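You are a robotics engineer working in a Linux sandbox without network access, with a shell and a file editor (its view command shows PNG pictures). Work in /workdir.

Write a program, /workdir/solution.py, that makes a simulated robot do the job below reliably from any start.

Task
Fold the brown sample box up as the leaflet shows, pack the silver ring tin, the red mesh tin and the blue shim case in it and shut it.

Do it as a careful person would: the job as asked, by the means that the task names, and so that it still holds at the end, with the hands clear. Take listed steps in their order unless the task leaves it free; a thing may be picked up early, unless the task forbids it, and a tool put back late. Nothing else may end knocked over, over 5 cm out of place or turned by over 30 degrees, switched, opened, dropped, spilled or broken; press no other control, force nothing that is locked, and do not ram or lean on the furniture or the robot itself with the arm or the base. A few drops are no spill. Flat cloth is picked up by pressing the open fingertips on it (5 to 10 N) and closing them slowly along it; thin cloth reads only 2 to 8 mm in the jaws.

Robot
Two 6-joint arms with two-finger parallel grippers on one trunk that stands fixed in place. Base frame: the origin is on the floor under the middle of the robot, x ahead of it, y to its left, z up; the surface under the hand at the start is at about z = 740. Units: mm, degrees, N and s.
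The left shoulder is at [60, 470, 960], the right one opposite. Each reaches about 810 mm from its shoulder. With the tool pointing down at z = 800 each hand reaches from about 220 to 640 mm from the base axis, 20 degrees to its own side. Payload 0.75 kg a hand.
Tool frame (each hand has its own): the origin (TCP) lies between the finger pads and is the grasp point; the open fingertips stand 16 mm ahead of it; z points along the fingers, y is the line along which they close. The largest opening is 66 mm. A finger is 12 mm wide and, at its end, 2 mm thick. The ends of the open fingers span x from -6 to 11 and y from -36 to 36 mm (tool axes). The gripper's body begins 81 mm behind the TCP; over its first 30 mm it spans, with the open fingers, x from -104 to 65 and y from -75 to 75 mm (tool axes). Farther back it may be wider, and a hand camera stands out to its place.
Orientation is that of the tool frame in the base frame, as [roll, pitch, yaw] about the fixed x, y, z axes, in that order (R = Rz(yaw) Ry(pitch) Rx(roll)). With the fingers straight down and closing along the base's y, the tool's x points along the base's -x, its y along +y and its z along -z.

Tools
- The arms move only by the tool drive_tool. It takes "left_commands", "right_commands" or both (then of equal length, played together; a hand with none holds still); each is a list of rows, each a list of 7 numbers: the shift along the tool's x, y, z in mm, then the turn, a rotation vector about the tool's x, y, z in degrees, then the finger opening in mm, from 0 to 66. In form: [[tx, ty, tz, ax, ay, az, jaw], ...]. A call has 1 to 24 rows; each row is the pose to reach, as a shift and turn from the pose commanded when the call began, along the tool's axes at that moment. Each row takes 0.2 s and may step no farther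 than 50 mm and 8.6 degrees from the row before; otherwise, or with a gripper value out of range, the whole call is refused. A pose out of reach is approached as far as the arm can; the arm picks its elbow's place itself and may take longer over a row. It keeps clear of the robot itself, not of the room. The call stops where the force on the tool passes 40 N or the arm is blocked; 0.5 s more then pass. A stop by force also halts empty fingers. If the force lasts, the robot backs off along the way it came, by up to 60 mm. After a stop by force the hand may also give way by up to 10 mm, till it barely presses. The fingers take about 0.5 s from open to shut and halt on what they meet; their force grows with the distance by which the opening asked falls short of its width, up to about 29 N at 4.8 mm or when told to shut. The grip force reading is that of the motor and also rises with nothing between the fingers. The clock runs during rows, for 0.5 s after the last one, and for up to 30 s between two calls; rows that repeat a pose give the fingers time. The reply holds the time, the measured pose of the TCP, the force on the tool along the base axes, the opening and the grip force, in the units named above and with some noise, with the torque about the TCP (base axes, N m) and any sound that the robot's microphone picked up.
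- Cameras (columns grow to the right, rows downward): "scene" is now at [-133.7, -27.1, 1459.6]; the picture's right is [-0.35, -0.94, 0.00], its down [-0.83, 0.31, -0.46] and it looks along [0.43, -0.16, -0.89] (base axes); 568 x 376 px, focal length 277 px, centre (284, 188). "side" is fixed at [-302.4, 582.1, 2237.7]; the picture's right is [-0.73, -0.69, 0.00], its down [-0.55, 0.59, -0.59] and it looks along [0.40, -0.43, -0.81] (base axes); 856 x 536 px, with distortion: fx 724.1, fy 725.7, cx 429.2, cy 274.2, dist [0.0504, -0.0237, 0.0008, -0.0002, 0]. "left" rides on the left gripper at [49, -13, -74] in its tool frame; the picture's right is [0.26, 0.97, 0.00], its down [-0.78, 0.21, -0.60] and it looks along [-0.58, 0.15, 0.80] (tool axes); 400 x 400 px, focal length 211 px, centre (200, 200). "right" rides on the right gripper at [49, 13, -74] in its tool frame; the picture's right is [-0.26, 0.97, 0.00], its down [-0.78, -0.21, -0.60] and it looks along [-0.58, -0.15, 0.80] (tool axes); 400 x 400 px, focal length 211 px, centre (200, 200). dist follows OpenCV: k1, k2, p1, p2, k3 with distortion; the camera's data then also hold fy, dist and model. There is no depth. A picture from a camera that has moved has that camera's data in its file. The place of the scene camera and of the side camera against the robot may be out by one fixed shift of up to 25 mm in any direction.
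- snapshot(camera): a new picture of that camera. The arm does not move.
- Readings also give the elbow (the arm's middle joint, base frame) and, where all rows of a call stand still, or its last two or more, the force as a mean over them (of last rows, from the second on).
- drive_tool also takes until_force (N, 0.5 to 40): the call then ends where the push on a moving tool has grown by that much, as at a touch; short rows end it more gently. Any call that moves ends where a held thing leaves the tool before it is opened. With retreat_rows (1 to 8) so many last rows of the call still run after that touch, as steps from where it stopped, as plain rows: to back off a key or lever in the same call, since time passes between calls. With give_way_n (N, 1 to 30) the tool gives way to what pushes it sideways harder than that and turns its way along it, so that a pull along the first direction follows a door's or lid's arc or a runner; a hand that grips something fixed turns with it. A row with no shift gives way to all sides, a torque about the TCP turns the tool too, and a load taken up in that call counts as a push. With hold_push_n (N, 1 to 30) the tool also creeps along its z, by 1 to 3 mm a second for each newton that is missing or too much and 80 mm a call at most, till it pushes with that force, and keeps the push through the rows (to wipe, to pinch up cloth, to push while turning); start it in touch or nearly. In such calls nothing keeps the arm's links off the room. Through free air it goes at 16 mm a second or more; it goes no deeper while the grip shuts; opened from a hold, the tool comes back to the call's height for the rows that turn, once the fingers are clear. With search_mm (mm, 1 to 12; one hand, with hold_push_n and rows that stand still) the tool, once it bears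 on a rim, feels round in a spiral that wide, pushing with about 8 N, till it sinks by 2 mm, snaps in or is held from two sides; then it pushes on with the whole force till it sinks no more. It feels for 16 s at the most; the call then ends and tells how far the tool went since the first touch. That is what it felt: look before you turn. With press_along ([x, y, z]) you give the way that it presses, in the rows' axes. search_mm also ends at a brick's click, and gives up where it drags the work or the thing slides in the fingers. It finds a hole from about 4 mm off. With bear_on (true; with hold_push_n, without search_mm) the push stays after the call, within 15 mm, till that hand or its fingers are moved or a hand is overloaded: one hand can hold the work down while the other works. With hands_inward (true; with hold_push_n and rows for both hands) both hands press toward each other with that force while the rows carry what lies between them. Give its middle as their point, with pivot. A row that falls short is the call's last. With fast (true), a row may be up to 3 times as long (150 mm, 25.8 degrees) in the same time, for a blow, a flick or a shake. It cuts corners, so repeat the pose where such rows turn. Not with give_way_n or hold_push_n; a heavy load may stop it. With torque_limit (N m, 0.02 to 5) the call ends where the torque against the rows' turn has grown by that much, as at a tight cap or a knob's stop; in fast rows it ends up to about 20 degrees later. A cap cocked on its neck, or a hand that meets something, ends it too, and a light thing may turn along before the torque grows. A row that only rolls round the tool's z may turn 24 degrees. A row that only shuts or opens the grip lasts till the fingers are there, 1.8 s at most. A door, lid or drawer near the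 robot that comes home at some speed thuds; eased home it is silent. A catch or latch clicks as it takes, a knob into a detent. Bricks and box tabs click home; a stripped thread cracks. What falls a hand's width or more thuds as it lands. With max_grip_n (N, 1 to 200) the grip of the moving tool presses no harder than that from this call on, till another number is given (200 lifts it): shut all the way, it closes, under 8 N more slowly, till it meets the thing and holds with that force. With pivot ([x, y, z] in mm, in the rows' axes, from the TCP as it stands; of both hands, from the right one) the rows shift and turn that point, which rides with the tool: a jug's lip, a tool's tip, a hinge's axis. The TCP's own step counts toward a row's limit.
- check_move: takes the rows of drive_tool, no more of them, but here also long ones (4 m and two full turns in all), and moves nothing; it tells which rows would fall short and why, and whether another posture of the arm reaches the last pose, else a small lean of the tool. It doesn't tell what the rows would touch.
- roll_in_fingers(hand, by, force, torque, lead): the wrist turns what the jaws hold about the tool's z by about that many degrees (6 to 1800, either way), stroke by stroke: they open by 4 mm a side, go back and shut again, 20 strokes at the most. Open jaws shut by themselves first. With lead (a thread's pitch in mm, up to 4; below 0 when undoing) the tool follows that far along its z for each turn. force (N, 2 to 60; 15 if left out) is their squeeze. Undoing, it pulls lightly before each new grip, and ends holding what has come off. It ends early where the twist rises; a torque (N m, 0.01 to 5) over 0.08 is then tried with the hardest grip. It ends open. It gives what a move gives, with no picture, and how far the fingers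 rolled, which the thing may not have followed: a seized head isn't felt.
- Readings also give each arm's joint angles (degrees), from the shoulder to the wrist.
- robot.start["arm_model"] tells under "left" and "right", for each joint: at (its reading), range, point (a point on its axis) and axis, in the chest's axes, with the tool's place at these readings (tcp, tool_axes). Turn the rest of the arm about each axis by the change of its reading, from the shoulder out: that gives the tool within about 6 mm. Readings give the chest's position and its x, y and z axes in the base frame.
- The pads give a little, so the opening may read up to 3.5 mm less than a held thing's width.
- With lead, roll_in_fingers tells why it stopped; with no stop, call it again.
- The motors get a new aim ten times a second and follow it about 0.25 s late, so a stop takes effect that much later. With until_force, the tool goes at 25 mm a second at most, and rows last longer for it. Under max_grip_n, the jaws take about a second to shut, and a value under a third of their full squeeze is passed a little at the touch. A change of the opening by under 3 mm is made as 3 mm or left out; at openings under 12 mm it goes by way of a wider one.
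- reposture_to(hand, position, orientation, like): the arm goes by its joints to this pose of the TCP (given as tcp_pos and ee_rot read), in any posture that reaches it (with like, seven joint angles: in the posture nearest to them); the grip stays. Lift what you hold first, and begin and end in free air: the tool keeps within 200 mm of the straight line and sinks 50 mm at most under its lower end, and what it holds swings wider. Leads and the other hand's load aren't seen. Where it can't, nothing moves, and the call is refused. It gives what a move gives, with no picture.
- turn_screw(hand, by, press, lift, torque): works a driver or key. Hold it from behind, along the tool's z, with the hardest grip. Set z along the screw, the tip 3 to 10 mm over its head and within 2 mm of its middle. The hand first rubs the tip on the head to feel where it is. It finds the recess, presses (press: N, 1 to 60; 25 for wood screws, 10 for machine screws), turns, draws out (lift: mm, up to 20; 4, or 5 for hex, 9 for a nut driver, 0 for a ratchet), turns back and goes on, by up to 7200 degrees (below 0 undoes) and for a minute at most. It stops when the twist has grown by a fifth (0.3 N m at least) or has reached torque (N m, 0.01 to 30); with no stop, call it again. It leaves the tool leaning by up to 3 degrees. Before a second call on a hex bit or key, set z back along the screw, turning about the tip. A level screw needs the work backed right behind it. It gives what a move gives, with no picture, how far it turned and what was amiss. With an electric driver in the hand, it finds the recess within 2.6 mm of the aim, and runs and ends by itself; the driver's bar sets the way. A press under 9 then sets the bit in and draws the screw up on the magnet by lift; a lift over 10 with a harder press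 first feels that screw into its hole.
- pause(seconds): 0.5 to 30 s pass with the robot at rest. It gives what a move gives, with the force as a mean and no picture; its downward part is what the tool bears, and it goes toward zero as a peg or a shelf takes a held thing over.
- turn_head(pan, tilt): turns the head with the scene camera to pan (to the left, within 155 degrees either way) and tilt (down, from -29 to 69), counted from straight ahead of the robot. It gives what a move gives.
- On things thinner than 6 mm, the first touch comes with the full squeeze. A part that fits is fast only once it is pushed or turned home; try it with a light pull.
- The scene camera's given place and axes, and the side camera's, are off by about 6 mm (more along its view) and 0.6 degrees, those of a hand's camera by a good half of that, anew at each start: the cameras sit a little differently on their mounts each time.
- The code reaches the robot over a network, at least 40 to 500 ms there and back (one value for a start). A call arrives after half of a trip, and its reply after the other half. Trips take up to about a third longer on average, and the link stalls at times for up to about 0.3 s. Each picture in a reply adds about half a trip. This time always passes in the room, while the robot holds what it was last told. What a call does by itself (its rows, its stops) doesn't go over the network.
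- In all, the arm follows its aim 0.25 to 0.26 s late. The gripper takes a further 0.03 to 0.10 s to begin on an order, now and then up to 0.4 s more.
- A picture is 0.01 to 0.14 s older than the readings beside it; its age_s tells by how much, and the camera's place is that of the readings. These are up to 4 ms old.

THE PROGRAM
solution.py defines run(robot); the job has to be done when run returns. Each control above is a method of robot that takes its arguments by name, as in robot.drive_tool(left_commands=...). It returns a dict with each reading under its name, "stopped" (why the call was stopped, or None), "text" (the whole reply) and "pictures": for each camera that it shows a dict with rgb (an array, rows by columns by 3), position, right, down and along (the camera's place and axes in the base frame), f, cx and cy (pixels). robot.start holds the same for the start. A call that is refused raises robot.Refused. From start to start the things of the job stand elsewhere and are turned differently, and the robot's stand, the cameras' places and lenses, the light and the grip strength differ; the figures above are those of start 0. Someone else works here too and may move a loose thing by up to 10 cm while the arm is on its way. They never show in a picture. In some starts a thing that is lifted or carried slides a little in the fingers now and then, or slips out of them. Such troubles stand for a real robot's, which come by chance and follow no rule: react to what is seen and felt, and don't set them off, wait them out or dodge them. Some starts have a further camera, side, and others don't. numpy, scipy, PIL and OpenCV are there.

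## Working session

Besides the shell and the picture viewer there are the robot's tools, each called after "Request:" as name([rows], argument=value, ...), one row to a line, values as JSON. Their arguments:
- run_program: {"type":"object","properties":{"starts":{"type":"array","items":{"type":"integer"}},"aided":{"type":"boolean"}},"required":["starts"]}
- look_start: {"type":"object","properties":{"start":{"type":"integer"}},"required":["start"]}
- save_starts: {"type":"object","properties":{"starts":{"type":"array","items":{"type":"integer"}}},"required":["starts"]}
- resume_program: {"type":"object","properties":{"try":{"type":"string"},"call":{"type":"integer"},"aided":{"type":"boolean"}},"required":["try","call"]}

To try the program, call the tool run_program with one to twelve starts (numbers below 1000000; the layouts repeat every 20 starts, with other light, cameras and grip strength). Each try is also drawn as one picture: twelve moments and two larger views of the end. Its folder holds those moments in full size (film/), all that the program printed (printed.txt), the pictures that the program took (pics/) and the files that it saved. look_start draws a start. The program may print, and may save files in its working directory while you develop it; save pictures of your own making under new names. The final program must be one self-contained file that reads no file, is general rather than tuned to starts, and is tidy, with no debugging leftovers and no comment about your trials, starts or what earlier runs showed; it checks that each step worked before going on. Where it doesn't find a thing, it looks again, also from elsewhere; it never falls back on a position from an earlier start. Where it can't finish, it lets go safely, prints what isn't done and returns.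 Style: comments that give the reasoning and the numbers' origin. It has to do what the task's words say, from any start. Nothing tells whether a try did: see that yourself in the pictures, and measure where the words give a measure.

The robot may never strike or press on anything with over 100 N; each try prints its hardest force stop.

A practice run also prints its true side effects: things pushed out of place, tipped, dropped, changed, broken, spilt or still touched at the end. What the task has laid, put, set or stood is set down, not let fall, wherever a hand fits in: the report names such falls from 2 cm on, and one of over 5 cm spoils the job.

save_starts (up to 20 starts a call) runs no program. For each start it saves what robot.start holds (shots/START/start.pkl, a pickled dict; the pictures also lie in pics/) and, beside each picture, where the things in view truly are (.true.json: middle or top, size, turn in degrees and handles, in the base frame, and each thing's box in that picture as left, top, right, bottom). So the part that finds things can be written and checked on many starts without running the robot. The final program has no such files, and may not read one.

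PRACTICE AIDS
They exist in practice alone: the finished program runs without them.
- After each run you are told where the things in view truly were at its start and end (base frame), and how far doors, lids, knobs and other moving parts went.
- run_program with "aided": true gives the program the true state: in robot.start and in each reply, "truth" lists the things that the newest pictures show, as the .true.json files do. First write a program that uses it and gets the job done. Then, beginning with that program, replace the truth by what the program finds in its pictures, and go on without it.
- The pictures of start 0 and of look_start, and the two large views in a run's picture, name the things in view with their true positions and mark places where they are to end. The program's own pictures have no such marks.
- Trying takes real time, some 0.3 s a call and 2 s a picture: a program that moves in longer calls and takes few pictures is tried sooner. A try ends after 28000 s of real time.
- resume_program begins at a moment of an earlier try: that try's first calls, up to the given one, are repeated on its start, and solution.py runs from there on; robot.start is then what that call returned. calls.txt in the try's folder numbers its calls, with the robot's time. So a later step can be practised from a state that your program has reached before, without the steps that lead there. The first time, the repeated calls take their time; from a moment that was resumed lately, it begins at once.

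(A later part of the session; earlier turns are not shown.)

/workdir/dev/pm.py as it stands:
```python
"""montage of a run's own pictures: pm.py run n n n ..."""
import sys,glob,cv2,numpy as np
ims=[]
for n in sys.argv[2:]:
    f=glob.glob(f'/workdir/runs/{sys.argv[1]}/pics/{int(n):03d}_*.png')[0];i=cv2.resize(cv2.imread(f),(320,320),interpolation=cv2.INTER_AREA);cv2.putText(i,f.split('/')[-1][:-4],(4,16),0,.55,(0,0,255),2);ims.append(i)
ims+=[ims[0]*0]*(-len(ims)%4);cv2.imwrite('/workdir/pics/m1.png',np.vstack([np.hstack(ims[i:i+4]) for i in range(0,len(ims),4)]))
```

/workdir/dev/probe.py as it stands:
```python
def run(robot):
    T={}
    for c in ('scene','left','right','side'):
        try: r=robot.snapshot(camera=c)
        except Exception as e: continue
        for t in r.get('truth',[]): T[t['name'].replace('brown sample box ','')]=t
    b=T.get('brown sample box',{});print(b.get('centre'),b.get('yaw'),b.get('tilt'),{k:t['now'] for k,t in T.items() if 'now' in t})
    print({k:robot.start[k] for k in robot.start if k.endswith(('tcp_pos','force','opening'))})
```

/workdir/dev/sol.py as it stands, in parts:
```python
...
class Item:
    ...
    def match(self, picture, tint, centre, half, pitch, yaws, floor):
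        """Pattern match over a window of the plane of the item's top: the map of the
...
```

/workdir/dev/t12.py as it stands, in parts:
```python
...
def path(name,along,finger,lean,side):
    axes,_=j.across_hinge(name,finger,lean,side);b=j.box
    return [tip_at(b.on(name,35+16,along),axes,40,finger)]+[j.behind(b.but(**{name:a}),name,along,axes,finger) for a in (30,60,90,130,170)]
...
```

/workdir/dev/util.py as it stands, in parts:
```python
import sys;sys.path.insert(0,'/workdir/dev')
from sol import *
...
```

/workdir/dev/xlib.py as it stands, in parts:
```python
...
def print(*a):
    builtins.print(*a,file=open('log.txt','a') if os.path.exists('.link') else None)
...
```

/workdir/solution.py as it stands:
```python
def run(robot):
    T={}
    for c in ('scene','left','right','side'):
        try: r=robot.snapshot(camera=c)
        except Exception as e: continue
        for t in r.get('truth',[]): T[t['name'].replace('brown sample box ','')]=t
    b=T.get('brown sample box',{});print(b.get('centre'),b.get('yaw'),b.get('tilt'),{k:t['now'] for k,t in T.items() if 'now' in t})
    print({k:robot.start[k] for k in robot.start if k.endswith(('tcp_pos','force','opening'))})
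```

```bash
cd /workdir && sed -n 240,300p runs/067_start41/calls.txt | awk '{printf "%s(%.1f %s) ",$1,$2-p,substr($4,1,2);p=$2}'; echo; sed -i "s/print({k:robot.start\[k\] for k in robot.start if k.endswith(('tcp_pos','force','opening'))})/print({k:robot.start[k] for k in robot.start if k.startswith('right') and k.endswith(('tcp_pos','force','opening')) or k in('heard','stopped')})/" dev/probe.py; cp dev/probe.py solution.py; awk '/saved raised/{f=1} /saved s08/{f=0} f' runs/068_start41/log.txt | sed 's/T\[.*t[0-9]* //; s/lbe.*rs=[0-9]*//' | cut -c1-140
```

```text
240(668.3 dr) 241(1.6 dr) 242(0.1 sn) 243(3.9 dr) 244(5.5 dr) 245(2.6 dr) 246(3.0 dr) 247(3.1 dr) 248(0.1 sn) 249(7.9 dr) 250(4.0 dr) 251(1.0 dr) 252(1.4 dr) 253(5.5 dr) 254(3.0 dr) 255(3.6 pa) 256(3.0 dr) 257(5.5 dr) 258(3.8 dr) 259(0.1 sn) 260(6.1 dr) 261(5.0 dr) 262(3.7 dr) 263(1.4 dr) 264(1.4 dr) 265(9.6 pa) 266(2.6 dr) 267(3.6 pa) 268(3.2 dr) 269(5.6 dr) 270(2.5 dr) 271(0.1 sn) 272(7.9 dr) 273(5.2 dr) 274(3.6 dr) 275(9.6 pa) 276(3.2 dr) 277(5.6 dr) 278(2.6 dr) 279(0.2 sn) 280(7.4 dr) 281(3.8 dr) 282(2.3 dr) 283(1.0 dr) 284(1.0 dr) 285(1.9 dr) 286(1.0 dr) 287(1.9 dr) 288(1.6 dr) 289(2.4 dr) 290(2.4 dr) 291(2.8 dr) 292(4.2 dr) 293(2.4 dr) 294(3.0 dr) 295(4.4 dr) 296(5.6 pa) 297(3.6 dr) 298(1.5 dr) 299(3.4 dr) 300(3.0 dr) 
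[275] === saved raised call 275 t 812.4 front=52 inner=6  top=52
[278] roll r tip [-69.5 -40.9  47.5] err [ 0.8 -1.  -0.7] F [-7.2 -2.1  4.7] jaw 47.7 front=74 inner=10  top=78
[279] roll r tip [-51.2 -40.9  47.4] err [ 0.2 -0.7  0.1] F [-13.7  -4.1   5.4] jaw 44.5 front=91 inner=10  top=66
[280] roll r tip [-54.5 -42.5  32. ] err [-3.9 -1.2 -3.8] F [-6.6 -2.   4. ] jaw 41.3 front=90 inner=14  top=96
[281] roll r tip [-56.9 -42.3  24.4] err [-2.1 -0.1  1. ] F [-12.9  -3.6   9.4] jaw 32.6 front=89 inner=37  top=98
[282]   !! drive_tool ['stopped in row 5 (right hand): the held thing left the tool; the commanded pose is now the measured one']
[284] low r tip [-62.  -41.6   6.9] err [-3.5  0.4 -0.1] F [-5.6 -3.1 10.5] jaw 24.3 front=88 inner=64  top=94
[285] pinched 20.6 r tip [-70.  -42.1   7.4] err [-4.5 -0.1  0.4] F [ 7.3  3.5 16. ] jaw 8.3 front=90 inner=108  top=73
[286] eased 12.6 r tip [-70.4 -41.9   6.5] err [-4.9  0.1 -0.5] F [0.2 0.5 1.9] jaw 8.6 front=90 inner=101  top=79
[287]   !! drive_tool ['heard: click, click']
[287] free r tip [-67.2 -41.   59.6] err [-1.7  1.   0.6] F [-0.5 -2.  -4.3] jaw 23.7 front=89 inner=98  top=81
[288] pressing r tip [-66.3 -40.7  45.5] err [-2.8  1.3 -1.5] F [-0.   2.3 23.5] jaw 0.0 front=89 inner=88  top=91
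[289] pressing r tip [-66.4 -40.9  45.2] err [-2.9  1.1 -1.8] F [ 2.4  1.9 23.9] jaw 0.0 front=89 inner=86  top=94
[290] pressed r tip [-65.6 -41.3  60.6] err [-2.1  0.7  1.6] F [-1.7 -0.5 -4.4] jaw 0.0 front=89 inner=85  top=94
```

Request:
resume_program(try="runs/067_start41", call=297, aided=true)

```text
start 41: the program ran to its end; ended at 863 s after 4 calls; force stops 0; side effects: sample box is still touched; sample box roll is still touched; picture: runs/072_start41/film.png
truly, at the start (base frame, mm): brown sample box middle [294.0, -82.0, 741.0], turned -84.0 degrees; silver ring tin middle [272.0, 80.0, 749.0], turned -120.0 degrees; brown sample box inside top [296.0, -82.0, 743.0], turned -84.0 degrees; red mesh tin middle [373.0, -280.0, 749.0], turned -94.0 degrees; blue shim case middle [397.0, 102.0, 749.0], turned -68.0 degrees; brown sample box left back ear middle [373.0, 39.0, 741.0], turned to 0.0 degrees (shut 90.0, open 0.0); brown sample box left side middle [283.0, 30.0, 741.0], turned to 0.0 degrees (shut 90.0, open 0.0); brown sample box right back ear middle [395.0, -186.0, 741.0], turned to 0.0 degrees (shut 90.0, open 0.0); brown sample box left lid wing middle [462.0, 38.0, 741.0], turned to 0.0 degrees (shut 90.0, open 0.0); brown sample box right side middle [305.0, -195.0, 741.0], turned to 0.0 degrees (shut 90.0, open 0.0); brown sample box right lid wing middle [483.0, -167.0, 741.0], turned to 0.0 degrees (shut 90.0, open 0.0); brown sample box back wall middle [385.0, -73.0, 741.0], turned to -0.0 degrees (shut 90.0, open 0.0); brown sample box left front ear middle [191.0, 21.0, 741.0], turned to -0.0 degrees (shut 90.0, open 0.0); brown sample box lid middle [470.0, -65.0, 741.0], turned to -0.0 degrees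 (shut 90.0, open 0.0); brown sample box right front ear middle [213.0, -204.0, 741.0], turned to -0.0 degrees (shut 90.0, open 0.0); brown sample box front wall middle [204.0, -91.0, 741.0], turned to -0.0 degrees (shut 90.0, open 0.0)
truly, at the end (base frame, mm): brown sample box middle [438.0, -56.0, 742.0], turned -72.0 degrees; silver ring tin middle [243.0, 150.0, 749.0], turned -75.0 degrees; brown sample box inside top [439.0, -56.0, 743.0], turned -72.0 degrees; red mesh tin middle [271.0, -373.0, 749.0], turned -93.0 degrees; blue shim case middle [326.0, 146.0, 749.0], turned -91.0 degrees; brown sample box wall top middle [375.0, -76.0, 785.0], turned to 90.1 degrees (shut 90.0, open 0.0); brown sample box left back ear middle [482.0, 29.0, 763.0], turned to 83.5 degrees (shut 90.0, open 0.0); brown sample box left side middle [410.0, 31.0, 763.0], turned to 89.8 degrees (shut 90.0, open 0.0); brown sample box inner wall middle [378.0, -75.0, 764.0], turned to 89.0 degrees (shut 90.0, open 0.0); brown sample box front wall middle [372.0, -78.0, 763.0], turned to 89.2 degrees (shut 90.0, open 0.0); brown sample box back wall middle [524.0, -29.0, 742.0], turned to 0.1 degrees (shut 90.0, open 0.0); brown sample box right side middle [465.0, -144.0, 764.0], turned to 90.0 degrees (shut 90.0, open 0.0); brown sample box right back ear middle [523.0, -100.0, 763.0], turned to 85.2 degrees (shut 90.0, open 0.0); brown sample box lid middle [606.0, -3.0, 742.0], turned to -0.0 degrees (shut 90.0, open 0.0); brown sample box left lid wing middle [577.0, 96.0, 742.0], turned to 0.0 degrees (shut 90.0, open 0.0); brown sample box right lid wing middle [640.0, -100.0, 742.0], turned to 0.0 degrees (shut 90.0, open 0.0)
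truly, parts that move: brown sample box left back ear turns from 90 (shut) to 0 (open) degrees: 0 at the start, -26.3 to 140.8 on the way, 83.5 at the end; brown sample box left side turns from 90 (shut) to 0 (open) degrees: 0 at the start, 0 to 145.4 on the way, 89.8 at the end; brown sample box right back ear turns from 90 (shut) to 0 (open) degrees: 0 at the start, -32.6 to 143.6 on the way, 85.2 at the end; brown sample box left lid wing turns from 90 (shut) to 0 (open) degrees: 0 at the start, 0 to 0 on the way, 0 at the end; brown sample box right side turns from 90 (shut) to 0 (open) degrees: 0 at the start, 0 to 147.6 on the way, 90 at the end; brown sample box right lid wing turns from 90 (shut) to 0 (open) degrees: 0 at the start, 0 to 0 on the way, 0 at the end; brown sample box back wall turns from 90 (shut) to 0 (open) degrees: -0 at the start, -0.4 to 0.5 on the way, 0.1 at the end; brown sample box left front ear turns from 90 (shut) to 0 (open) degrees: -0 at the start, -26.3 to 141 on the way, 89.5 at the end
[438.0, -56.0, 742.0] -72.0 0 {'right front ear': 89.5, 'wall top': 90.1, 'left back ear': 83.5, 'left side': 89.8, 'front wall': 89.2, 'back wall': 0.0, 'right side': 90.0, 'left front ear': 89.5, 'right back ear': 85.2, 'lid': -0.0, 'left lid wing': 0.0, 'inner wall': 88.9, 'right lid wing': 0.0}
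{'stopped': None, 'right_tcp_pos': [395.2, -125.0, 801.4], 'right_wrist_force': [1.0, 1.9, -14.6], 'right_opening': 0.0, 'right_grip_force': 19.2}
```

Request:
resume_program(try="runs/067_start41", call=294, aided=true)

```text
start 41: the program ran to its end; ended at 849 s after 4 calls; force stops 0; side effects: sample box is still touched; picture: runs/073_start41/film.png
truly, at the start (base frame, mm): brown sample box middle [294.0, -82.0, 741.0], turned -84.0 degrees; silver ring tin middle [272.0, 80.0, 749.0], turned -120.0 degrees; brown sample box inside top [296.0, -82.0, 743.0], turned -84.0 degrees; red mesh tin middle [373.0, -280.0, 749.0], turned -94.0 degrees; blue shim case middle [397.0, 102.0, 749.0], turned -68.0 degrees; brown sample box left back ear middle [373.0, 39.0, 741.0], turned to 0.0 degrees (shut 90.0, open 0.0); brown sample box left side middle [283.0, 30.0, 741.0], turned to 0.0 degrees (shut 90.0, open 0.0); brown sample box right back ear middle [395.0, -186.0, 741.0], turned to 0.0 degrees (shut 90.0, open 0.0); brown sample box left lid wing middle [462.0, 38.0, 741.0], turned to 0.0 degrees (shut 90.0, open 0.0); brown sample box right side middle [305.0, -195.0, 741.0], turned to 0.0 degrees (shut 90.0, open 0.0); brown sample box right lid wing middle [483.0, -167.0, 741.0], turned to 0.0 degrees (shut 90.0, open 0.0); brown sample box back wall middle [385.0, -73.0, 741.0], turned to -0.0 degrees (shut 90.0, open 0.0); brown sample box left front ear middle [191.0, 21.0, 741.0], turned to -0.0 degrees (shut 90.0, open 0.0); brown sample box lid middle [470.0, -65.0, 741.0], turned to -0.0 degrees (shut 90.0, open 0.0); brown sample box right front ear middle [213.0, -204.0, 741.0], turned to -0.0 degrees (shut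 90.0, open 0.0); brown sample box front wall middle [204.0, -91.0, 741.0], turned to -0.0 degrees (shut 90.0, open 0.0)
truly, at the end (base frame, mm): brown sample box middle [442.0, -53.0, 741.0], turned -71.0 degrees; silver ring tin middle [243.0, 150.0, 749.0], turned -75.0 degrees; brown sample box inside top [443.0, -53.0, 743.0], turned -71.0 degrees; red mesh tin middle [271.0, -373.0, 749.0], turned -93.0 degrees; blue shim case middle [326.0, 146.0, 749.0], turned -91.0 degrees; brown sample box left back ear middle [485.0, 33.0, 763.0], turned to 83.5 degrees (shut 90.0, open 0.0); brown sample box left side middle [412.0, 34.0, 763.0], turned to 89.7 degrees (shut 90.0, open 0.0); brown sample box wall top middle [379.0, -74.0, 785.0], turned to 78.9 degrees (shut 90.0, open 0.0); brown sample box inner wall middle [383.0, -73.0, 765.0], turned to 100.0 degrees (shut 90.0, open 0.0); brown sample box front wall middle [376.0, -75.0, 763.0], turned to 89.4 degrees (shut 90.0, open 0.0); brown sample box back wall middle [528.0, -24.0, 741.0], turned to 0.0 degrees (shut 90.0, open 0.0); brown sample box right side middle [471.0, -140.0, 763.0], turned to 90.1 degrees (shut 90.0, open 0.0); brown sample box right back ear middle [527.0, -95.0, 763.0], turned to 85.2 degrees (shut 90.0, open 0.0); brown sample box lid middle [609.0, 3.0, 742.0], turned to -0.0 degrees (shut 90.0, open 0.0); brown sample box left lid wing middle [578.0, 102.0, 742.0], turned to 0.0 degrees (shut 90.0, open 0.0); brown sample box right lid wing middle [644.0, -93.0, 742.0], turned to 0.0 degrees (shut 90.0, open 0.0)
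truly, parts that move: brown sample box left back ear turns from 90 (shut) to 0 (open) degrees: 0 at the start, -26.3 to 140.8 on the way, 83.5 at the end; brown sample box left side turns from 90 (shut) to 0 (open) degrees: 0 at the start, 0 to 145.4 on the way, 89.7 at the end; brown sample box right back ear turns from 90 (shut) to 0 (open) degrees: 0 at the start, -32.6 to 143.6 on the way, 85.2 at the end; brown sample box left lid wing turns from 90 (shut) to 0 (open) degrees: 0 at the start, 0 to 0 on the way, 0 at the end; brown sample box right side turns from 90 (shut) to 0 (open) degrees: 0 at the start, 0 to 147.6 on the way, 90.1 at the end; brown sample box right lid wing turns from 90 (shut) to 0 (open) degrees: 0 at the start, 0 to 0 on the way, 0 at the end; brown sample box back wall turns from 90 (shut) to 0 (open) degrees: -0 at the start, -0.4 to 0.5 on the way, 0 at the end; brown sample box left front ear turns from 90 (shut) to 0 (open) degrees: -0 at the start, -26.3 to 141 on the way, 89.6 at the end
[442.0, -53.0, 741.0] -71.0 0 {'left back ear': 83.5, 'left side': 89.7, 'right front ear': 89.6, 'wall top': 78.9, 'front wall': 89.4, 'back wall': 0.0, 'left front ear': 89.6, 'right side': 90.1, 'right back ear': 85.2, 'lid': -0.0, 'left lid wing': 0.0, 'inner wall': 100.0, 'right lid wing': 0.0}
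{'stopped': None, 'right_tcp_pos': [396.9, -125.0, 811.2], 'right_wrist_force': [0.0, -1.3, -4.2], 'right_opening': 23.7, 'right_grip_force': 0.0}
```

```bash
cd /workdir
python3 - <<'E'
import sys;sys.path.insert(0,'/workdir/dev')
from util import *
import re
for d in sorted(glob.glob('runs/06[2368]_*')):
    L=open(d+'/log.txt').read().split('\n');o=[]
    for l in L:
        m=re.match(r'\[\d+\] (low|pinched [\d.]+|eased [\d.]+|free|pressing|pressed) r tip \[\s*(\S+)\s+\S+\s+([^\]]+)\].*jaw (\S+) .*inner=(\d+).*top=(\d+)',l)
        if m and int(m[5])>40: o.append(f"{m[1][:3]} u{float(m[2]):.0f} z{float(m[3]):.1f} "+(f"j{m[4]} " if m[1][:3] in('pin','eas') else '')+f"{m[6]}/{m[5]}")
        if 'click' in l and 'heard' in l: o.append('CLICK')
    if o: print(d[5:].replace('_start',':'),'|'.join(x for x in o if not x.startswith('fre'))[:230])
E
```

```text
062:11 low u-58 z8.8 99/56|pin u-67 z8.6 j8.3 73/107|eas u-67 z8.3 j8.3 74/106|CLICK|pre u-63 z45.6 92/87|pre u-63 z45.2 95/84|pre u-65 z55.1 95/84
062:12 low u-59 z9.5 98/57|pin u-68 z8.4 j8.3 77/104|CLICK|eas u-68 z7.0 j8.6 81/100|pre u-64 z45.2 95/84|pre u-64 z45.1 95/84|pre u-64 z55.5 95/84
062:13 low u-59 z8.1 96/61|pin u-66 z7.8 j8.1 74/106|CLICK|eas u-67 z5.9 j8.6 80/100|pre u-63 z45.6 91/88|pre u-63 z45.2 94/85|pre u-64 z55.2 95/84
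062:14 low u-60 z10.4 97/60|pin u-68 z9.5 j8.5 79/102|CLICK|eas u-68 z9.1 j8.5 80/100|pre u-64 z46.5 92/87|pre u-64 z46.2 95/84|pre u-65 z55.7 95/84
062:15 low u-57 z6.6 98/57|pin u-66 z6.6 j8.6 73/107|eas u-66 z6.4 j8.6 75/105|CLICK|pre u-65 z45.6 91/88|pre u-65 z45.3 94/85|pre u-64 z57.2 94/85
062:4 low u-59 z7.9 98/56|pin u-67 z6.7 j8.4 78/102|CLICK|eas u-67 z6.5 j8.4 80/100|pre u-64 z45.0 95/84|pre u-64 z45.0 95/84|pre u-65 z52.6 95/84
063:15 low u-56 z7.9 98/57|pin u-64 z8.1 j8.2 74/106|eas u-65 z7.6 j8.6 79/102|CLICK|pre u-64 z46.4 86/93|pre u-64 z45.9 91/88|pre u-63 z58.0 91/88
063:17 low u-58 z6.3 97/58|pin u-67 z6.1 j8.6 74/107|eas u-67 z6.1 j8.6 75/105|CLICK|pre u-64 z45.1 91/88|pre u-64 z44.7 94/84|pre u-66 z54.6 95/84
063:19 low u-58 z5.8 98/58|pin u-66 z5.4 j8.2 72/108|CLICK|eas u-67 z4.6 j8.6 80/100|pre u-64 z44.8 95/84|pre u-64 z44.8 95/84|pre u-62 z58.5 95/84
063:23 low u-60 z4.2 95/63|pin u-68 z4.3 j8.6 74/106|eas u-68 z4.2 j8.8 75/105|CLICK|pre u-65 z46.5 95/84|pre u-65 z46.4 95/84|pre u-65 z57.4 95/84
066:35 low u-58 z3.9 95/64|pin u-66 z4.2 j8.2 70/110|eas u-66 z4.2 j8.8 73/108|CLICK|pre u-65 z45.9 94/85|pre u-65 z45.9 95/84|pre u-66 z53.9 95/84
066:36 low u-57 z7.1 98/58|pin u-65 z6.6 j8.2 70/110|eas u-65 z6.2 j8.6 75/106|CLICK|pre u-64 z46.8 90/88|pre u-64 z46.6 93/86|pre u-65 z57.6 93/86
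066:38 low u-60 z4.3 98/58|pin u-69 z4.0 j8.7 73/107|eas u-70 z3.9 j8.7 75/105|CLICK|pre u-65 z44.2 95/84|pre u-66 z44.2 95/84|pre u-66 z56.0 95/84
068:41 low u-62 z6.9 94/64|pin u-70 z7.4 j8.3 73/108|eas u-70 z6.5 j8.6 79/101|CLICK|pre u-66 z45.5 91/88|pre u-66 z45.2 94/86|pre u-66 z60.6 94/85
068:44 low u-61 z10.3 99/56|pin u-68 z10.1 j10.1 70/107|eas u-69 z8.6 j10.1 70/108|pre u-63 z42.7 70/107|pre u-63 z41.9 70/107|pre u-64 z55.9 70/107|low u-63 z3.5 77/85|pin u-69 z4.0 j8.4 71/110|eas u-69 z3.7 j8.8 73/107|CLICK|pre u-64 z
```

```bash
cd /workdir && ls src && wc -l src/* && cat src/66_fold.py
```

```text
10_geometry.py
20_arm.py
30_box.py
40_vision.py
50_items.py
60_job.py
62_items.py
64_hold.py
66_fold.py
68_lid.py
69_main.py
   110 src/10_geometry.py
   349 src/20_arm.py
   182 src/30_box.py
   303 src/40_vision.py
    93 src/50_items.py
   223 src/60_job.py
   245 src/62_items.py
   131 src/64_hold.py
   324 src/66_fold.py
   282 src/68_lid.py
    32 src/69_main.py
  2274 total
    # ---- folding

    def across_hinge(self, name, finger, lean, sideways=0.0):
        """Tool axes for work on a panel with a level hinge, `finger` being the outer, lower
        one. `lean` tips the hand outward, `sideways` along the hinge. Gives axes and finger."""
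        outward = self.box.yaw + heading(PANELS[name].way)
        return turn(level(outward), sideways) @ tool(outward - 90 * finger, lean, outward), finger

    def kink(self, arm, name, along, axes, finger, stages):
        """Start a fold on flat card. No fingertip fits under it, so one is stood on the bench, pushed
        against the cut edge and swung up: friction takes the edge along. A stage holds the angles to which
        the creases bend and the lifting force that takes (a crease's 0.2 N m over the panel's width)."""
        rig, flat = self.rig, self.box.but(**dict.fromkeys(stages[0][0], 0.0))
        # The inner wall is taken between its tabs, where it is 3 mm narrower.
        outward, width = flat.way(name), PANELS[name].width - 3 * (name == "inner")

        def at(box, shift, force=NO_FORCE):
            return tip_at(box.on(name, width, along) + shift, axes, FOLD_JAW, finger, force)
        beside = at(flat, 5 * outward + (2 * abs(axes[2, 1]) + 5 * abs(axes[2, 0]) - CARD / 2) * Z)
        self.travel(arm, beside.but(9 * Z), height=min(TABLE + 100, arm.aim.p[2]))
        rig.settle(arm)
        rig.move(arm, beside.but(-2 * Z), step=3)
        show(arm, "bench")
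        # The touch shows at what height the readings put the bench.
        level_error = (arm.true_pose().tip(finger)[2] - TABLE - CARD / 2) * Z
        # The push builds up while the tip is kept down, so that it cannot ride up onto the card.
        path = [at(flat, level_error, -f * EDGE_PUSH * outward - down * Z) for f, down in
                zip((0.1, 0.2, 0.3, 0.4, 0.5, 0.6, 0.7, 0.85, 1, 1, 1, 1), (4, 5, 5, 5, 5, 5, 5, 5, 5, 5, 3, 1))]
        box, lift = flat, 0.0
        for (angles, next_lift), shares in zip(stages, (np.linspace(0.1, 1, 17) ** 1.6, np.linspace(0.15, 1, 7))):
            for f in shares:
                bent = box.but(**{crease: box.angles[crease] * (1 - f) + f * angle for crease, angle in angles.items()})
                up = lift + (next_lift - lift) * min(4 * f, 1)
                path.append(at(bent, level_error, up * bent.normal(name) - EDGE_PUSH * bent.way(name)))
            box, lift = bent, next_lift
        rig.play({arm: path})
        show(arm, "kinked")
        rig.pause(3)
        clear = path[-1].but(force=NO_FORCE)
        rig.move(arm, clear, beside.but(10 * outward).at_height(clear.p[2]), step=6)
        show(arm, "let go")
        self.box = self.box.sprung(stages[-1][0])

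    def start_fold(self, arm, name, along, axes, finger, stages, ranges):
        """Kink a panel until its edge is 13 mm up, so that a finger can surely get under it."""
        for tries_left in (3, 2, 1, 0):
            if self.box.on(name, PANELS[name].width)[2] > TABLE + 13:
                return
            if not tries_left:
                raise Trouble(f"the {name} did not come up")
            self.kink(arm, name, along, axes, finger, stages)
            self.measure(arm, ranges, *self.box.local(self.box.on(name, 0, along))[:2])

    @staticmethod
    def behind(box, name, along, axes, finger, newtons=0.0):
        """Pose in which the outer finger bears on a panel of `box`, `overlap` short of its
        edge: with its face on the edge at first, later with its tip on the card."""
        outward, way = turn(Z, box.yaw) @ PANELS[name].way, box.way(name)
        overlap = 14 if name == "inner" else 12
        slope = 85 - np.degrees(np.arcsin(-axes[:, 2] @ outward))
        if wrap(heading([way @ outward, way[2]]) - 120) + 120 < slope:
            way = cos(slope) * outward + sin(slope) * Z
        point = box.on(name, PANELS[name].width, along, -CARD / 2) - overlap * way
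        point[2] = max(point[2], TABLE + 3 + 5 * abs(axes[2, 0]))
        return tip_at(point, axes, FOLD_JAW, finger, newtons * box.normal(name))

    @staticmethod
    def opened(pose, finger, jaw):
        """The pose with another opening, one finger staying where it is."""
        return tip_at(pose.tip(finger), pose.axes, jaw, finger)

    def fold_over(self, arm, name, along, hand, stages, seconds=SETTING_TIME, pin=None):
        """Take a started fold through stages of (crease angles, force on the panel, the hand's lean), and
        hold it at the last while the creases set. They spring back by two fifths, so a wall has to go to
        about 140 degrees to stay upright. `hand` gives the axes and the finger for a lean. `pin` is what
        holds the box down, if that has to wait until the finger is in place."""
        rig, box, (_, newtons, lean) = self.rig, self.box, stages[0]
        path = [self.behind(box, name, along, *hand(lean))]
        for angles, next_newtons, next_lean in stages[1:]:
            steps = box.folding(angles)
            path += [self.behind(between, name, along, *hand(lean + (next_lean - lean) * k / len(steps)),
                                 newtons + (next_newtons - newtons) * min(k / 4, 1))
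                     for k, between in enumerate(steps, 1)]
            box, newtons, lean = steps[-1], next_newtons, next_lean
        outward = turn(Z, box.yaw) @ PANELS[name].way
        if pin:
            finger = hand(lean)[1]
            wide = self.opened(path[0], finger, OPEN)
            edge = self.box.but(base=0, **{name: 0}).on(name, PANELS[name].width, along)
            self.travel(arm, wide.but(((edge - wide.tip(finger)) @ outward + 10) * outward), step=10)
            rig.move(arm, wide, wide, step=8)
            rig.settle(arm)
            show(arm, "under")
            pin()
            show(arm, "pinned")
            path[:0] = [self.opened(wide, finger, jaw) for jaw in (60, 55, 50, 45)]
        else:
            self.travel(arm, path[0].but(14 * outward), height=path[0].p[2] + 30, step=8)
        rig.move(arm, *path, path[-1], step=8)
        show(arm, "folded")
        if pin:
            rig.lean_in(arm, box.normal(name))
            show(arm, "homed")
        rig.pause(seconds)
        show(arm, "held")
        # The finger follows the panel back, so that it does not flick the box away.
        eased = max(0.45 * box.angles[name], self.box.angles[name] - 5)
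        back = [self.behind(between, name, along, *hand(lean)) for between in box.folding({name: eased}, 10)]
        rig.move(arm, *back, back[-1].but(10 * outward + 30 * Z), step=12)
        show(arm, "released")
        self.box = self.box.sprung(stages[-1][0])

    def raise_side(self, arm):
        """Fold up the side wall on this arm's side. At 68 degrees or more its ears lie flat enough to be
        swung in; it is stood quite upright after that."""
        name, s, holder = f"{arm.name} side", arm.side, self.other(arm)
        self.to_folding_place("sides")
        self.hold(holder, [(-15, -25 * s)], 24, 6 * level(self.box.yaw + 90 * s))
        self.measure(arm, {name: (0, 100)}, 0, 110 * s)
        self.start_fold(arm, name, -15, *self.across_hinge(name, s, 45), [({name: 45}, 5.5)], {name: (0, 60)})
        self.fold_over(arm, name, -15, partial(self.across_hinge, name, s), [({}, 0, 45), ({name: 140}, 9, 45)])
        # The ears ride on the base meanwhile, which leaves them bent back a little.
        self.box = self.box.but(**{f"{arm.name} {end} ear": -12 for end in ("front", "back")})
        self.measure(arm, {name: (0, 110)}, 0, 90 * s)
        self.let_go(holder)
        if self.box.angles[name] < 68:
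            raise Trouble(f"the {name} does not stand")

    def straighten_side(self, arm):
        """Folding the ears pushes the side out, which lifts them; a nudge stands it up again."""
        name = f"{arm.name} side"
        hand = partial(self.across_hinge, name, arm.side)
        self.fold_over(arm, name, -15, hand, [({}, 0, 35), ({name: 95}, 3.5, 35)], 2)

    def against_ear(self, arm, name, angle, face, lean, newtons=0.0):
        """Shut fingers against the outside of an ear at this angle. Pushed high up, the ear
        would tip the side wall in and dig into the base; so the hand leans out, the tip
        touches low and far from the hinge, and it slides a little inward and up as it goes."""
        box, done = self.box.but(**{name: angle}), np.clip((angle - 50) / 80, 0, 1)
        normal = unit(box.normal(name) * (1, 1, 0))
        contact = box.on(name, PANELS[name].width - 12 - 7 * done, 0, -CARD / 2)
        contact[2] = TABLE + 14 + 9 * done
        tilt = lean * level(heading(arm.shoulder - contact))
        tilt = tilt - normal * max(20 + tilt @ normal, 0) * (1 - done)
        # The hand turns with the ear, but only over the range that the wrist's roll has room for.
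        facing = self.box.but(**{name: max(angle, 0)}).normal(name)
        axes = tool(heading(facing) + face, np.linalg.norm(tilt), heading(tilt))
        pose = tip_at(contact, axes, 0, force=newtons * normal)
        points = finger_points(pose)
        return pose.but(-((points[points[:, 2] < TABLE + 42] - contact) @ normal).max() * normal)

    def swing_ear(self, arm, name, angle):
        """Sweep an ear round to this angle, from a little outside where it stands, and hold it there."""
        rig, start = self.rig, self.box.angles[name]
        angles = np.linspace(start - 22, angle, 2 + int((angle - start + 22) / 6))
        (lean, face), path = self.choose(arm, product((0, 8, 16, 24, 32), (0, 180)), lambda lean, face: [
            self.against_ear(arm, name, a, face, lean, 2.5 * np.clip((a - start) / 40, 0, 1)) for a in angles])
        self.travel(arm, path[0], height=TABLE + 85, step=12)
        rig.move(arm, *path, path[-1])
        show(arm, "ear folded", lean, face, angle)
        rig.pause(SETTING_TIME)
        show(arm, "ear held")
        back = [self.against_ear(arm, name, a, face, lean) for a in np.arange(angle, 0.5 * angle, -6)]
        rig.move(arm, *back, back[-1].but(45 * Z), step=12)
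        show(arm, "ear released")
        self.box = self.box.sprung({name: angle})

    def fold_ear(self, arm, end):
        """Fold in the front or back ear on this arm's side; held at 138 degrees, it rests at about 84. The
        side has to stand at 80 degrees or more afterwards, or the front wall would push it out and not roll
        over the ears."""
        holder, name, side = self.other(arm), f"{arm.name} {end} ear", f"{arm.name} side"
        u, ranges = PANELS[name].hinge[0], {side: (50, 91), name: (-20, 115)}
        self.to_folding_place("ears")
        self.hold(holder, [(-1.4 * u, -35 * arm.side)], 10)
        self.measure(arm, ranges, u, 80 * arm.side)
        if self.box.angles[name] < 75:
            self.swing_ear(arm, name, 138)
            self.measure(arm, ranges, u, 80 * arm.side)
        if end == "back" and self.box.angles[side] < 83:
            self.straighten_side(arm)
            self.measure(arm, {side: ranges[side]}, 0, 80 * arm.side)
        self.let_go(holder)
        if self.box.angles[name] < 72 or (end == "back" and self.box.angles[side] < 80):
            raise Trouble(f"the {name} does not stay in")

    def at_front(self, u, height, lean, jaw, finger=-1, push=(0, 0), aside=1.0):
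        """The right hand across the front wall, off to its own side to leave the left one room.
        Finger -1 is the outer one; `push` is inward and upward."""
        axes, _ = self.across_hinge("front", -1, lean, -11 * aside)
        return tip_at(self.box.point(u, -15 - 27 * aside, height), axes, jaw, finger,
                      push[0] * level(self.box.yaw) + push[1] * Z)

    def hold_for_front(self):
        """Pin the base with the left hand, clear of all that the right one is going to do."""
        work = [self.at_front(*pose) for pose in ((-112, 5, -25, 0), (-100, 35, -25, 0),
                                                  (-72, 30, 20, 66), (-72, 15, 0, 20), (-72, 70, 0, 20))]
        self.hold(self.left, [(22, 36), (28, 36)], 24, -5 * level(self.box.yaw), work)

    def fold_front(self):
        """The front wall, its narrow top and the inner wall form a strip that only curls if it is lifted by
        its end. So the top is creased first, while the wall is still low; then the wall is raised, and the
        rest rolled over the ears."""
        self.to_front_place()
        self.hold_for_front()
        self.measure(self.right, {"front": (0, 90), "top": (0, 95)}, -70, -40)
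        if self.box.angles["top"] < 40:
            self.start_fold(self.right, "inner", -15, *self.across_hinge("front", -1, 17),
                            [({"front": 10, "top": 17, "inner": 13}, 3), ({"front": 0, "top": 48, "inner": 13}, 5)],
                            {"top": (0, 45)})
            save("kinked")
            self.crease_roll()
            save("creased")
        if self.box.angles["front"] < 42:
            self.raise_front()
            save("raised")
        self.lock_front()
        self.box = self.box.but(**TRAY)
        self.let_go(self.left)

    def crease_roll(self):
        """Fork the lifted end of the strip, pinch it at its narrow top and tip the hand inward, which
        creases the top; then lift the pinch to start the front wall's own crease. The places follow that
        curling strip, from the inner wall's edge (u = -159) to the top (-112)."""
        rig, arm = self.rig, self.right
        self.travel(arm, self.at_front(-163, 4, 20, 50, aside=0), height=TABLE + 50, step=8)
        rig.move(arm, self.at_front(-149, 4, 20, 46, push=(3, 0), aside=0),
                 self.at_front(-132, 5, 15, 30, push=(8, 0), aside=0.4),
                 self.at_front(-121, 5, 0, 16, push=(3, -4)), step=4)
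        show(arm, "forked")
        rig.move(arm, *[self.at_front(-113, 5, 0, 0, 0, (0, -2))] * 3, max_grip_n=15)
        show(arm, "pinched", rig.reply["right_grip_force"])
        rig.move(arm, self.at_front(-112, 6, -25, 0, 0, (0, -2)), step=4)
        rig.pause(SETTING_TIME)
        show(arm, "held")
        rig.move(arm, self.at_front(-109, 21, -25, 0, 0, (2, 5)), self.at_front(-97, 37, -25, 0, 0, (4, 4)), step=4)
        rig.pause(3)
        show(arm, "lifted")
        rig.move(arm, *[self.at_front(-105, 28, -10, 0, 0)] * 2, *[self.at_front(-105, 28, -10, 30, 0)] * 2,
                 self.at_front(-103, 85, -5, 30, 0), step=10)
        show(arm, "released")
        self.box = self.box.but(front=25, top=54, inner=4)      # what these holds leave once sprung back
        self.measure(arm, {"front": (0, 60), "top": (0, 90)}, -70, -40)
        if self.box.angles["top"] < 40:
            raise Trouble("the front wall's top did not take a crease")

    def raise_front(self):
        """Push the front wall upright with the outer finger; the open inner one clears the roll."""
        rig, arm = self.rig, self.right

        def behind_front(box, newtons):
            angle = max(box.angles["front"], 55)
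            u, _, height = box.local(box.on("front", 43, 0, -CARD / 2)) - 11 * vec(-cos(angle), 0, sin(angle))
            return self.at_front(u, max(height, 5), 20, OPEN, -1, (newtons * sin(angle), newtons * cos(angle)))
        boxes = [self.box] + self.box.folding({"front": 85})
        path = [behind_front(box, min(3 * k, 4.5)) for k, box in enumerate(boxes)]
        overhang = max(0, (path[0].tip(-1) - self.box.on("inner", 43)) @ level(self.box.yaw))
        self.travel(arm, path[0].but(-(overhang + 15) * level(self.box.yaw)), height=TABLE + 110, step=10)
        rig.move(arm, *path, path[-1], step=8)
        show(arm, "up")
        rig.pause(SETTING_TIME)
        show(arm, "up")
        back = [behind_front(box, 0) for box in boxes[-1].folding({"front": 45}, 10)]
        rig.move(arm, *back, back[-1].but(-10 * level(self.box.yaw)), back[-1].but(70 * Z), step=12)
        self.box = self.box.sprung({"front": 90})
        self.measure(arm, {"front": (10, 90), "top": (30, 90)}, -70, -40)
        if self.box.angles["front"] < 40:
            raise Trouble("the front wall does not stay up")

    def caliper(self, box, gap, newtons):
        """The inner fingertip pushing on the inner wall, the outer one `gap` behind the front wall,
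        whose crease takes 0.2 N m."""
        rolled = box.angles["top"] + box.angles["inner"]
        outer = box.local(box.on("front", np.interp(rolled, (100, 180), (31, 14)), 0, -CARD / 2))
        inner = box.local(box.on("inner", 32, 0, -CARD / 2))
        lean = min(heading((inner - outer)[::2]), 27)
        outermost = min(outer[0], box.local(box.on("top", 0, 0, -CARD / 2))[0])
        push = newtons * box.normal("inner") @ turn(Z, box.yaw)
        if gap <= 0:
            push[0] = min(push[0] + (200 - push[0] * inner[2] + push[2] * (inner[0] + 69)) / outer[2], 4)
        return self.at_front(inner[0], inner[2], lean, (inner[0] - outermost) / cos(lean) + gap, 1, push[::2])

    def lock_front(self):
        """Roll the inner wall down over the ears between the two fingers, in stages of (crease angles, the
        outer finger's gap, the push), and lock it. The tabs' click is the sign that they are home."""
        rig, arm, box = self.rig, self.right, self.box
        self.travel(arm, self.caliper(box, 12, 0).but(-12 * box.normal("inner")), height=TABLE + 110, step=10)
        for (front, top, inner), gap, newtons in (((70, 78, 10), 8, 3.5), ((90, 67, 8), 0, 2.5), ((90, 88, 14), 0, 6),
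                                                  ((90, 94, 42), 0, 8)):
            steps = box.folding({"front": front, "top": top, "inner": inner})
            rig.move(arm, *[self.caliper(between, gap, newtons) for between in steps], step=8, max_grip_n=200)
            show(arm, "roll")
            box = steps[-1]
            if inner < 12:
                rig.home_in(arm)
        for _ in range(3):
            if self.click_home():
                return
        raise Trouble("the tabs did not click home")

    def click_home(self):
        """The tabs scrape over the base, which takes a pinch at the very foot of the wall. Pushed
        down while the pinch eases, they catch in their slots; a press on the top drives them home."""
        rig, arm, heard = self.rig, self.right, self.rig.clicks
        low = self.at_front(-58.5, 7, 0, 26, 0, (0, -7))
        rig.move(arm, low.at_height(arm.aim.p[2]).but(force=arm.aim.force), low, low, low, step=4)
        show(arm, "low")
        pinch = self.at_front(-65.5, 7, 0, 0, 0, (0, -5))
        # The shut fingers meet at u = -65.5, midway between the two walls.
        rig.move(arm, *[pinch] * 6, *[pinch.but(force=-28 * Z)] * 2, step=2, max_grip_n=200)
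        show(arm, "pinched", rig.reply["right_grip_force"])
        rig.move(arm, *[pinch.but(force=-14 * Z)] * 5, max_grip_n=12)
        show(arm, "eased", rig.reply["right_grip_force"])
        free = pinch.but(jaw=24)
        rig.move(arm, *[free] * 3, free.but(52 * Z, force=NO_FORCE), step=10)
        show(arm, "free")
        top = self.at_front(-63.5, 47, 0, 0, 0)
        rig.move(arm, *[top.but(10 * Z)] * 3, top, *[top.but(force=-30 * Z)] * 3, step=4)
        show(arm, "pressing")
        rig.pause(5)
        show(arm, "pressing")
        rig.move(arm, top, top.but(12 * Z), step=4)
        show(arm, "pressed")
        return rig.clicks > heard
```

```bash
cd /workdir; cat dev/stub.py; cat sm.sh
```

```text
import sys; sys.path.insert(0,'/workdir/dev')
from harness import *
def run(robot): whole(robot,tries=4)
#!/bin/sh
# usage: sm.sh [run-prefix] [extra grep pattern]: summary of logs of the newest batch
p=${1:-$(ls runs | tail -1 | cut -d_ -f1)}
for d in runs/${p}_*; do echo "== $d"; grep -E "TROUBLE|BAD|Error|Trouble|!!|stopped${2:+|$2}" $d/log.txt | grep -v "held thing left" | cut -c1-${W:-210}; grep "=== saved" $d/log.txt | tail -1 | cut -c1-250; done
```

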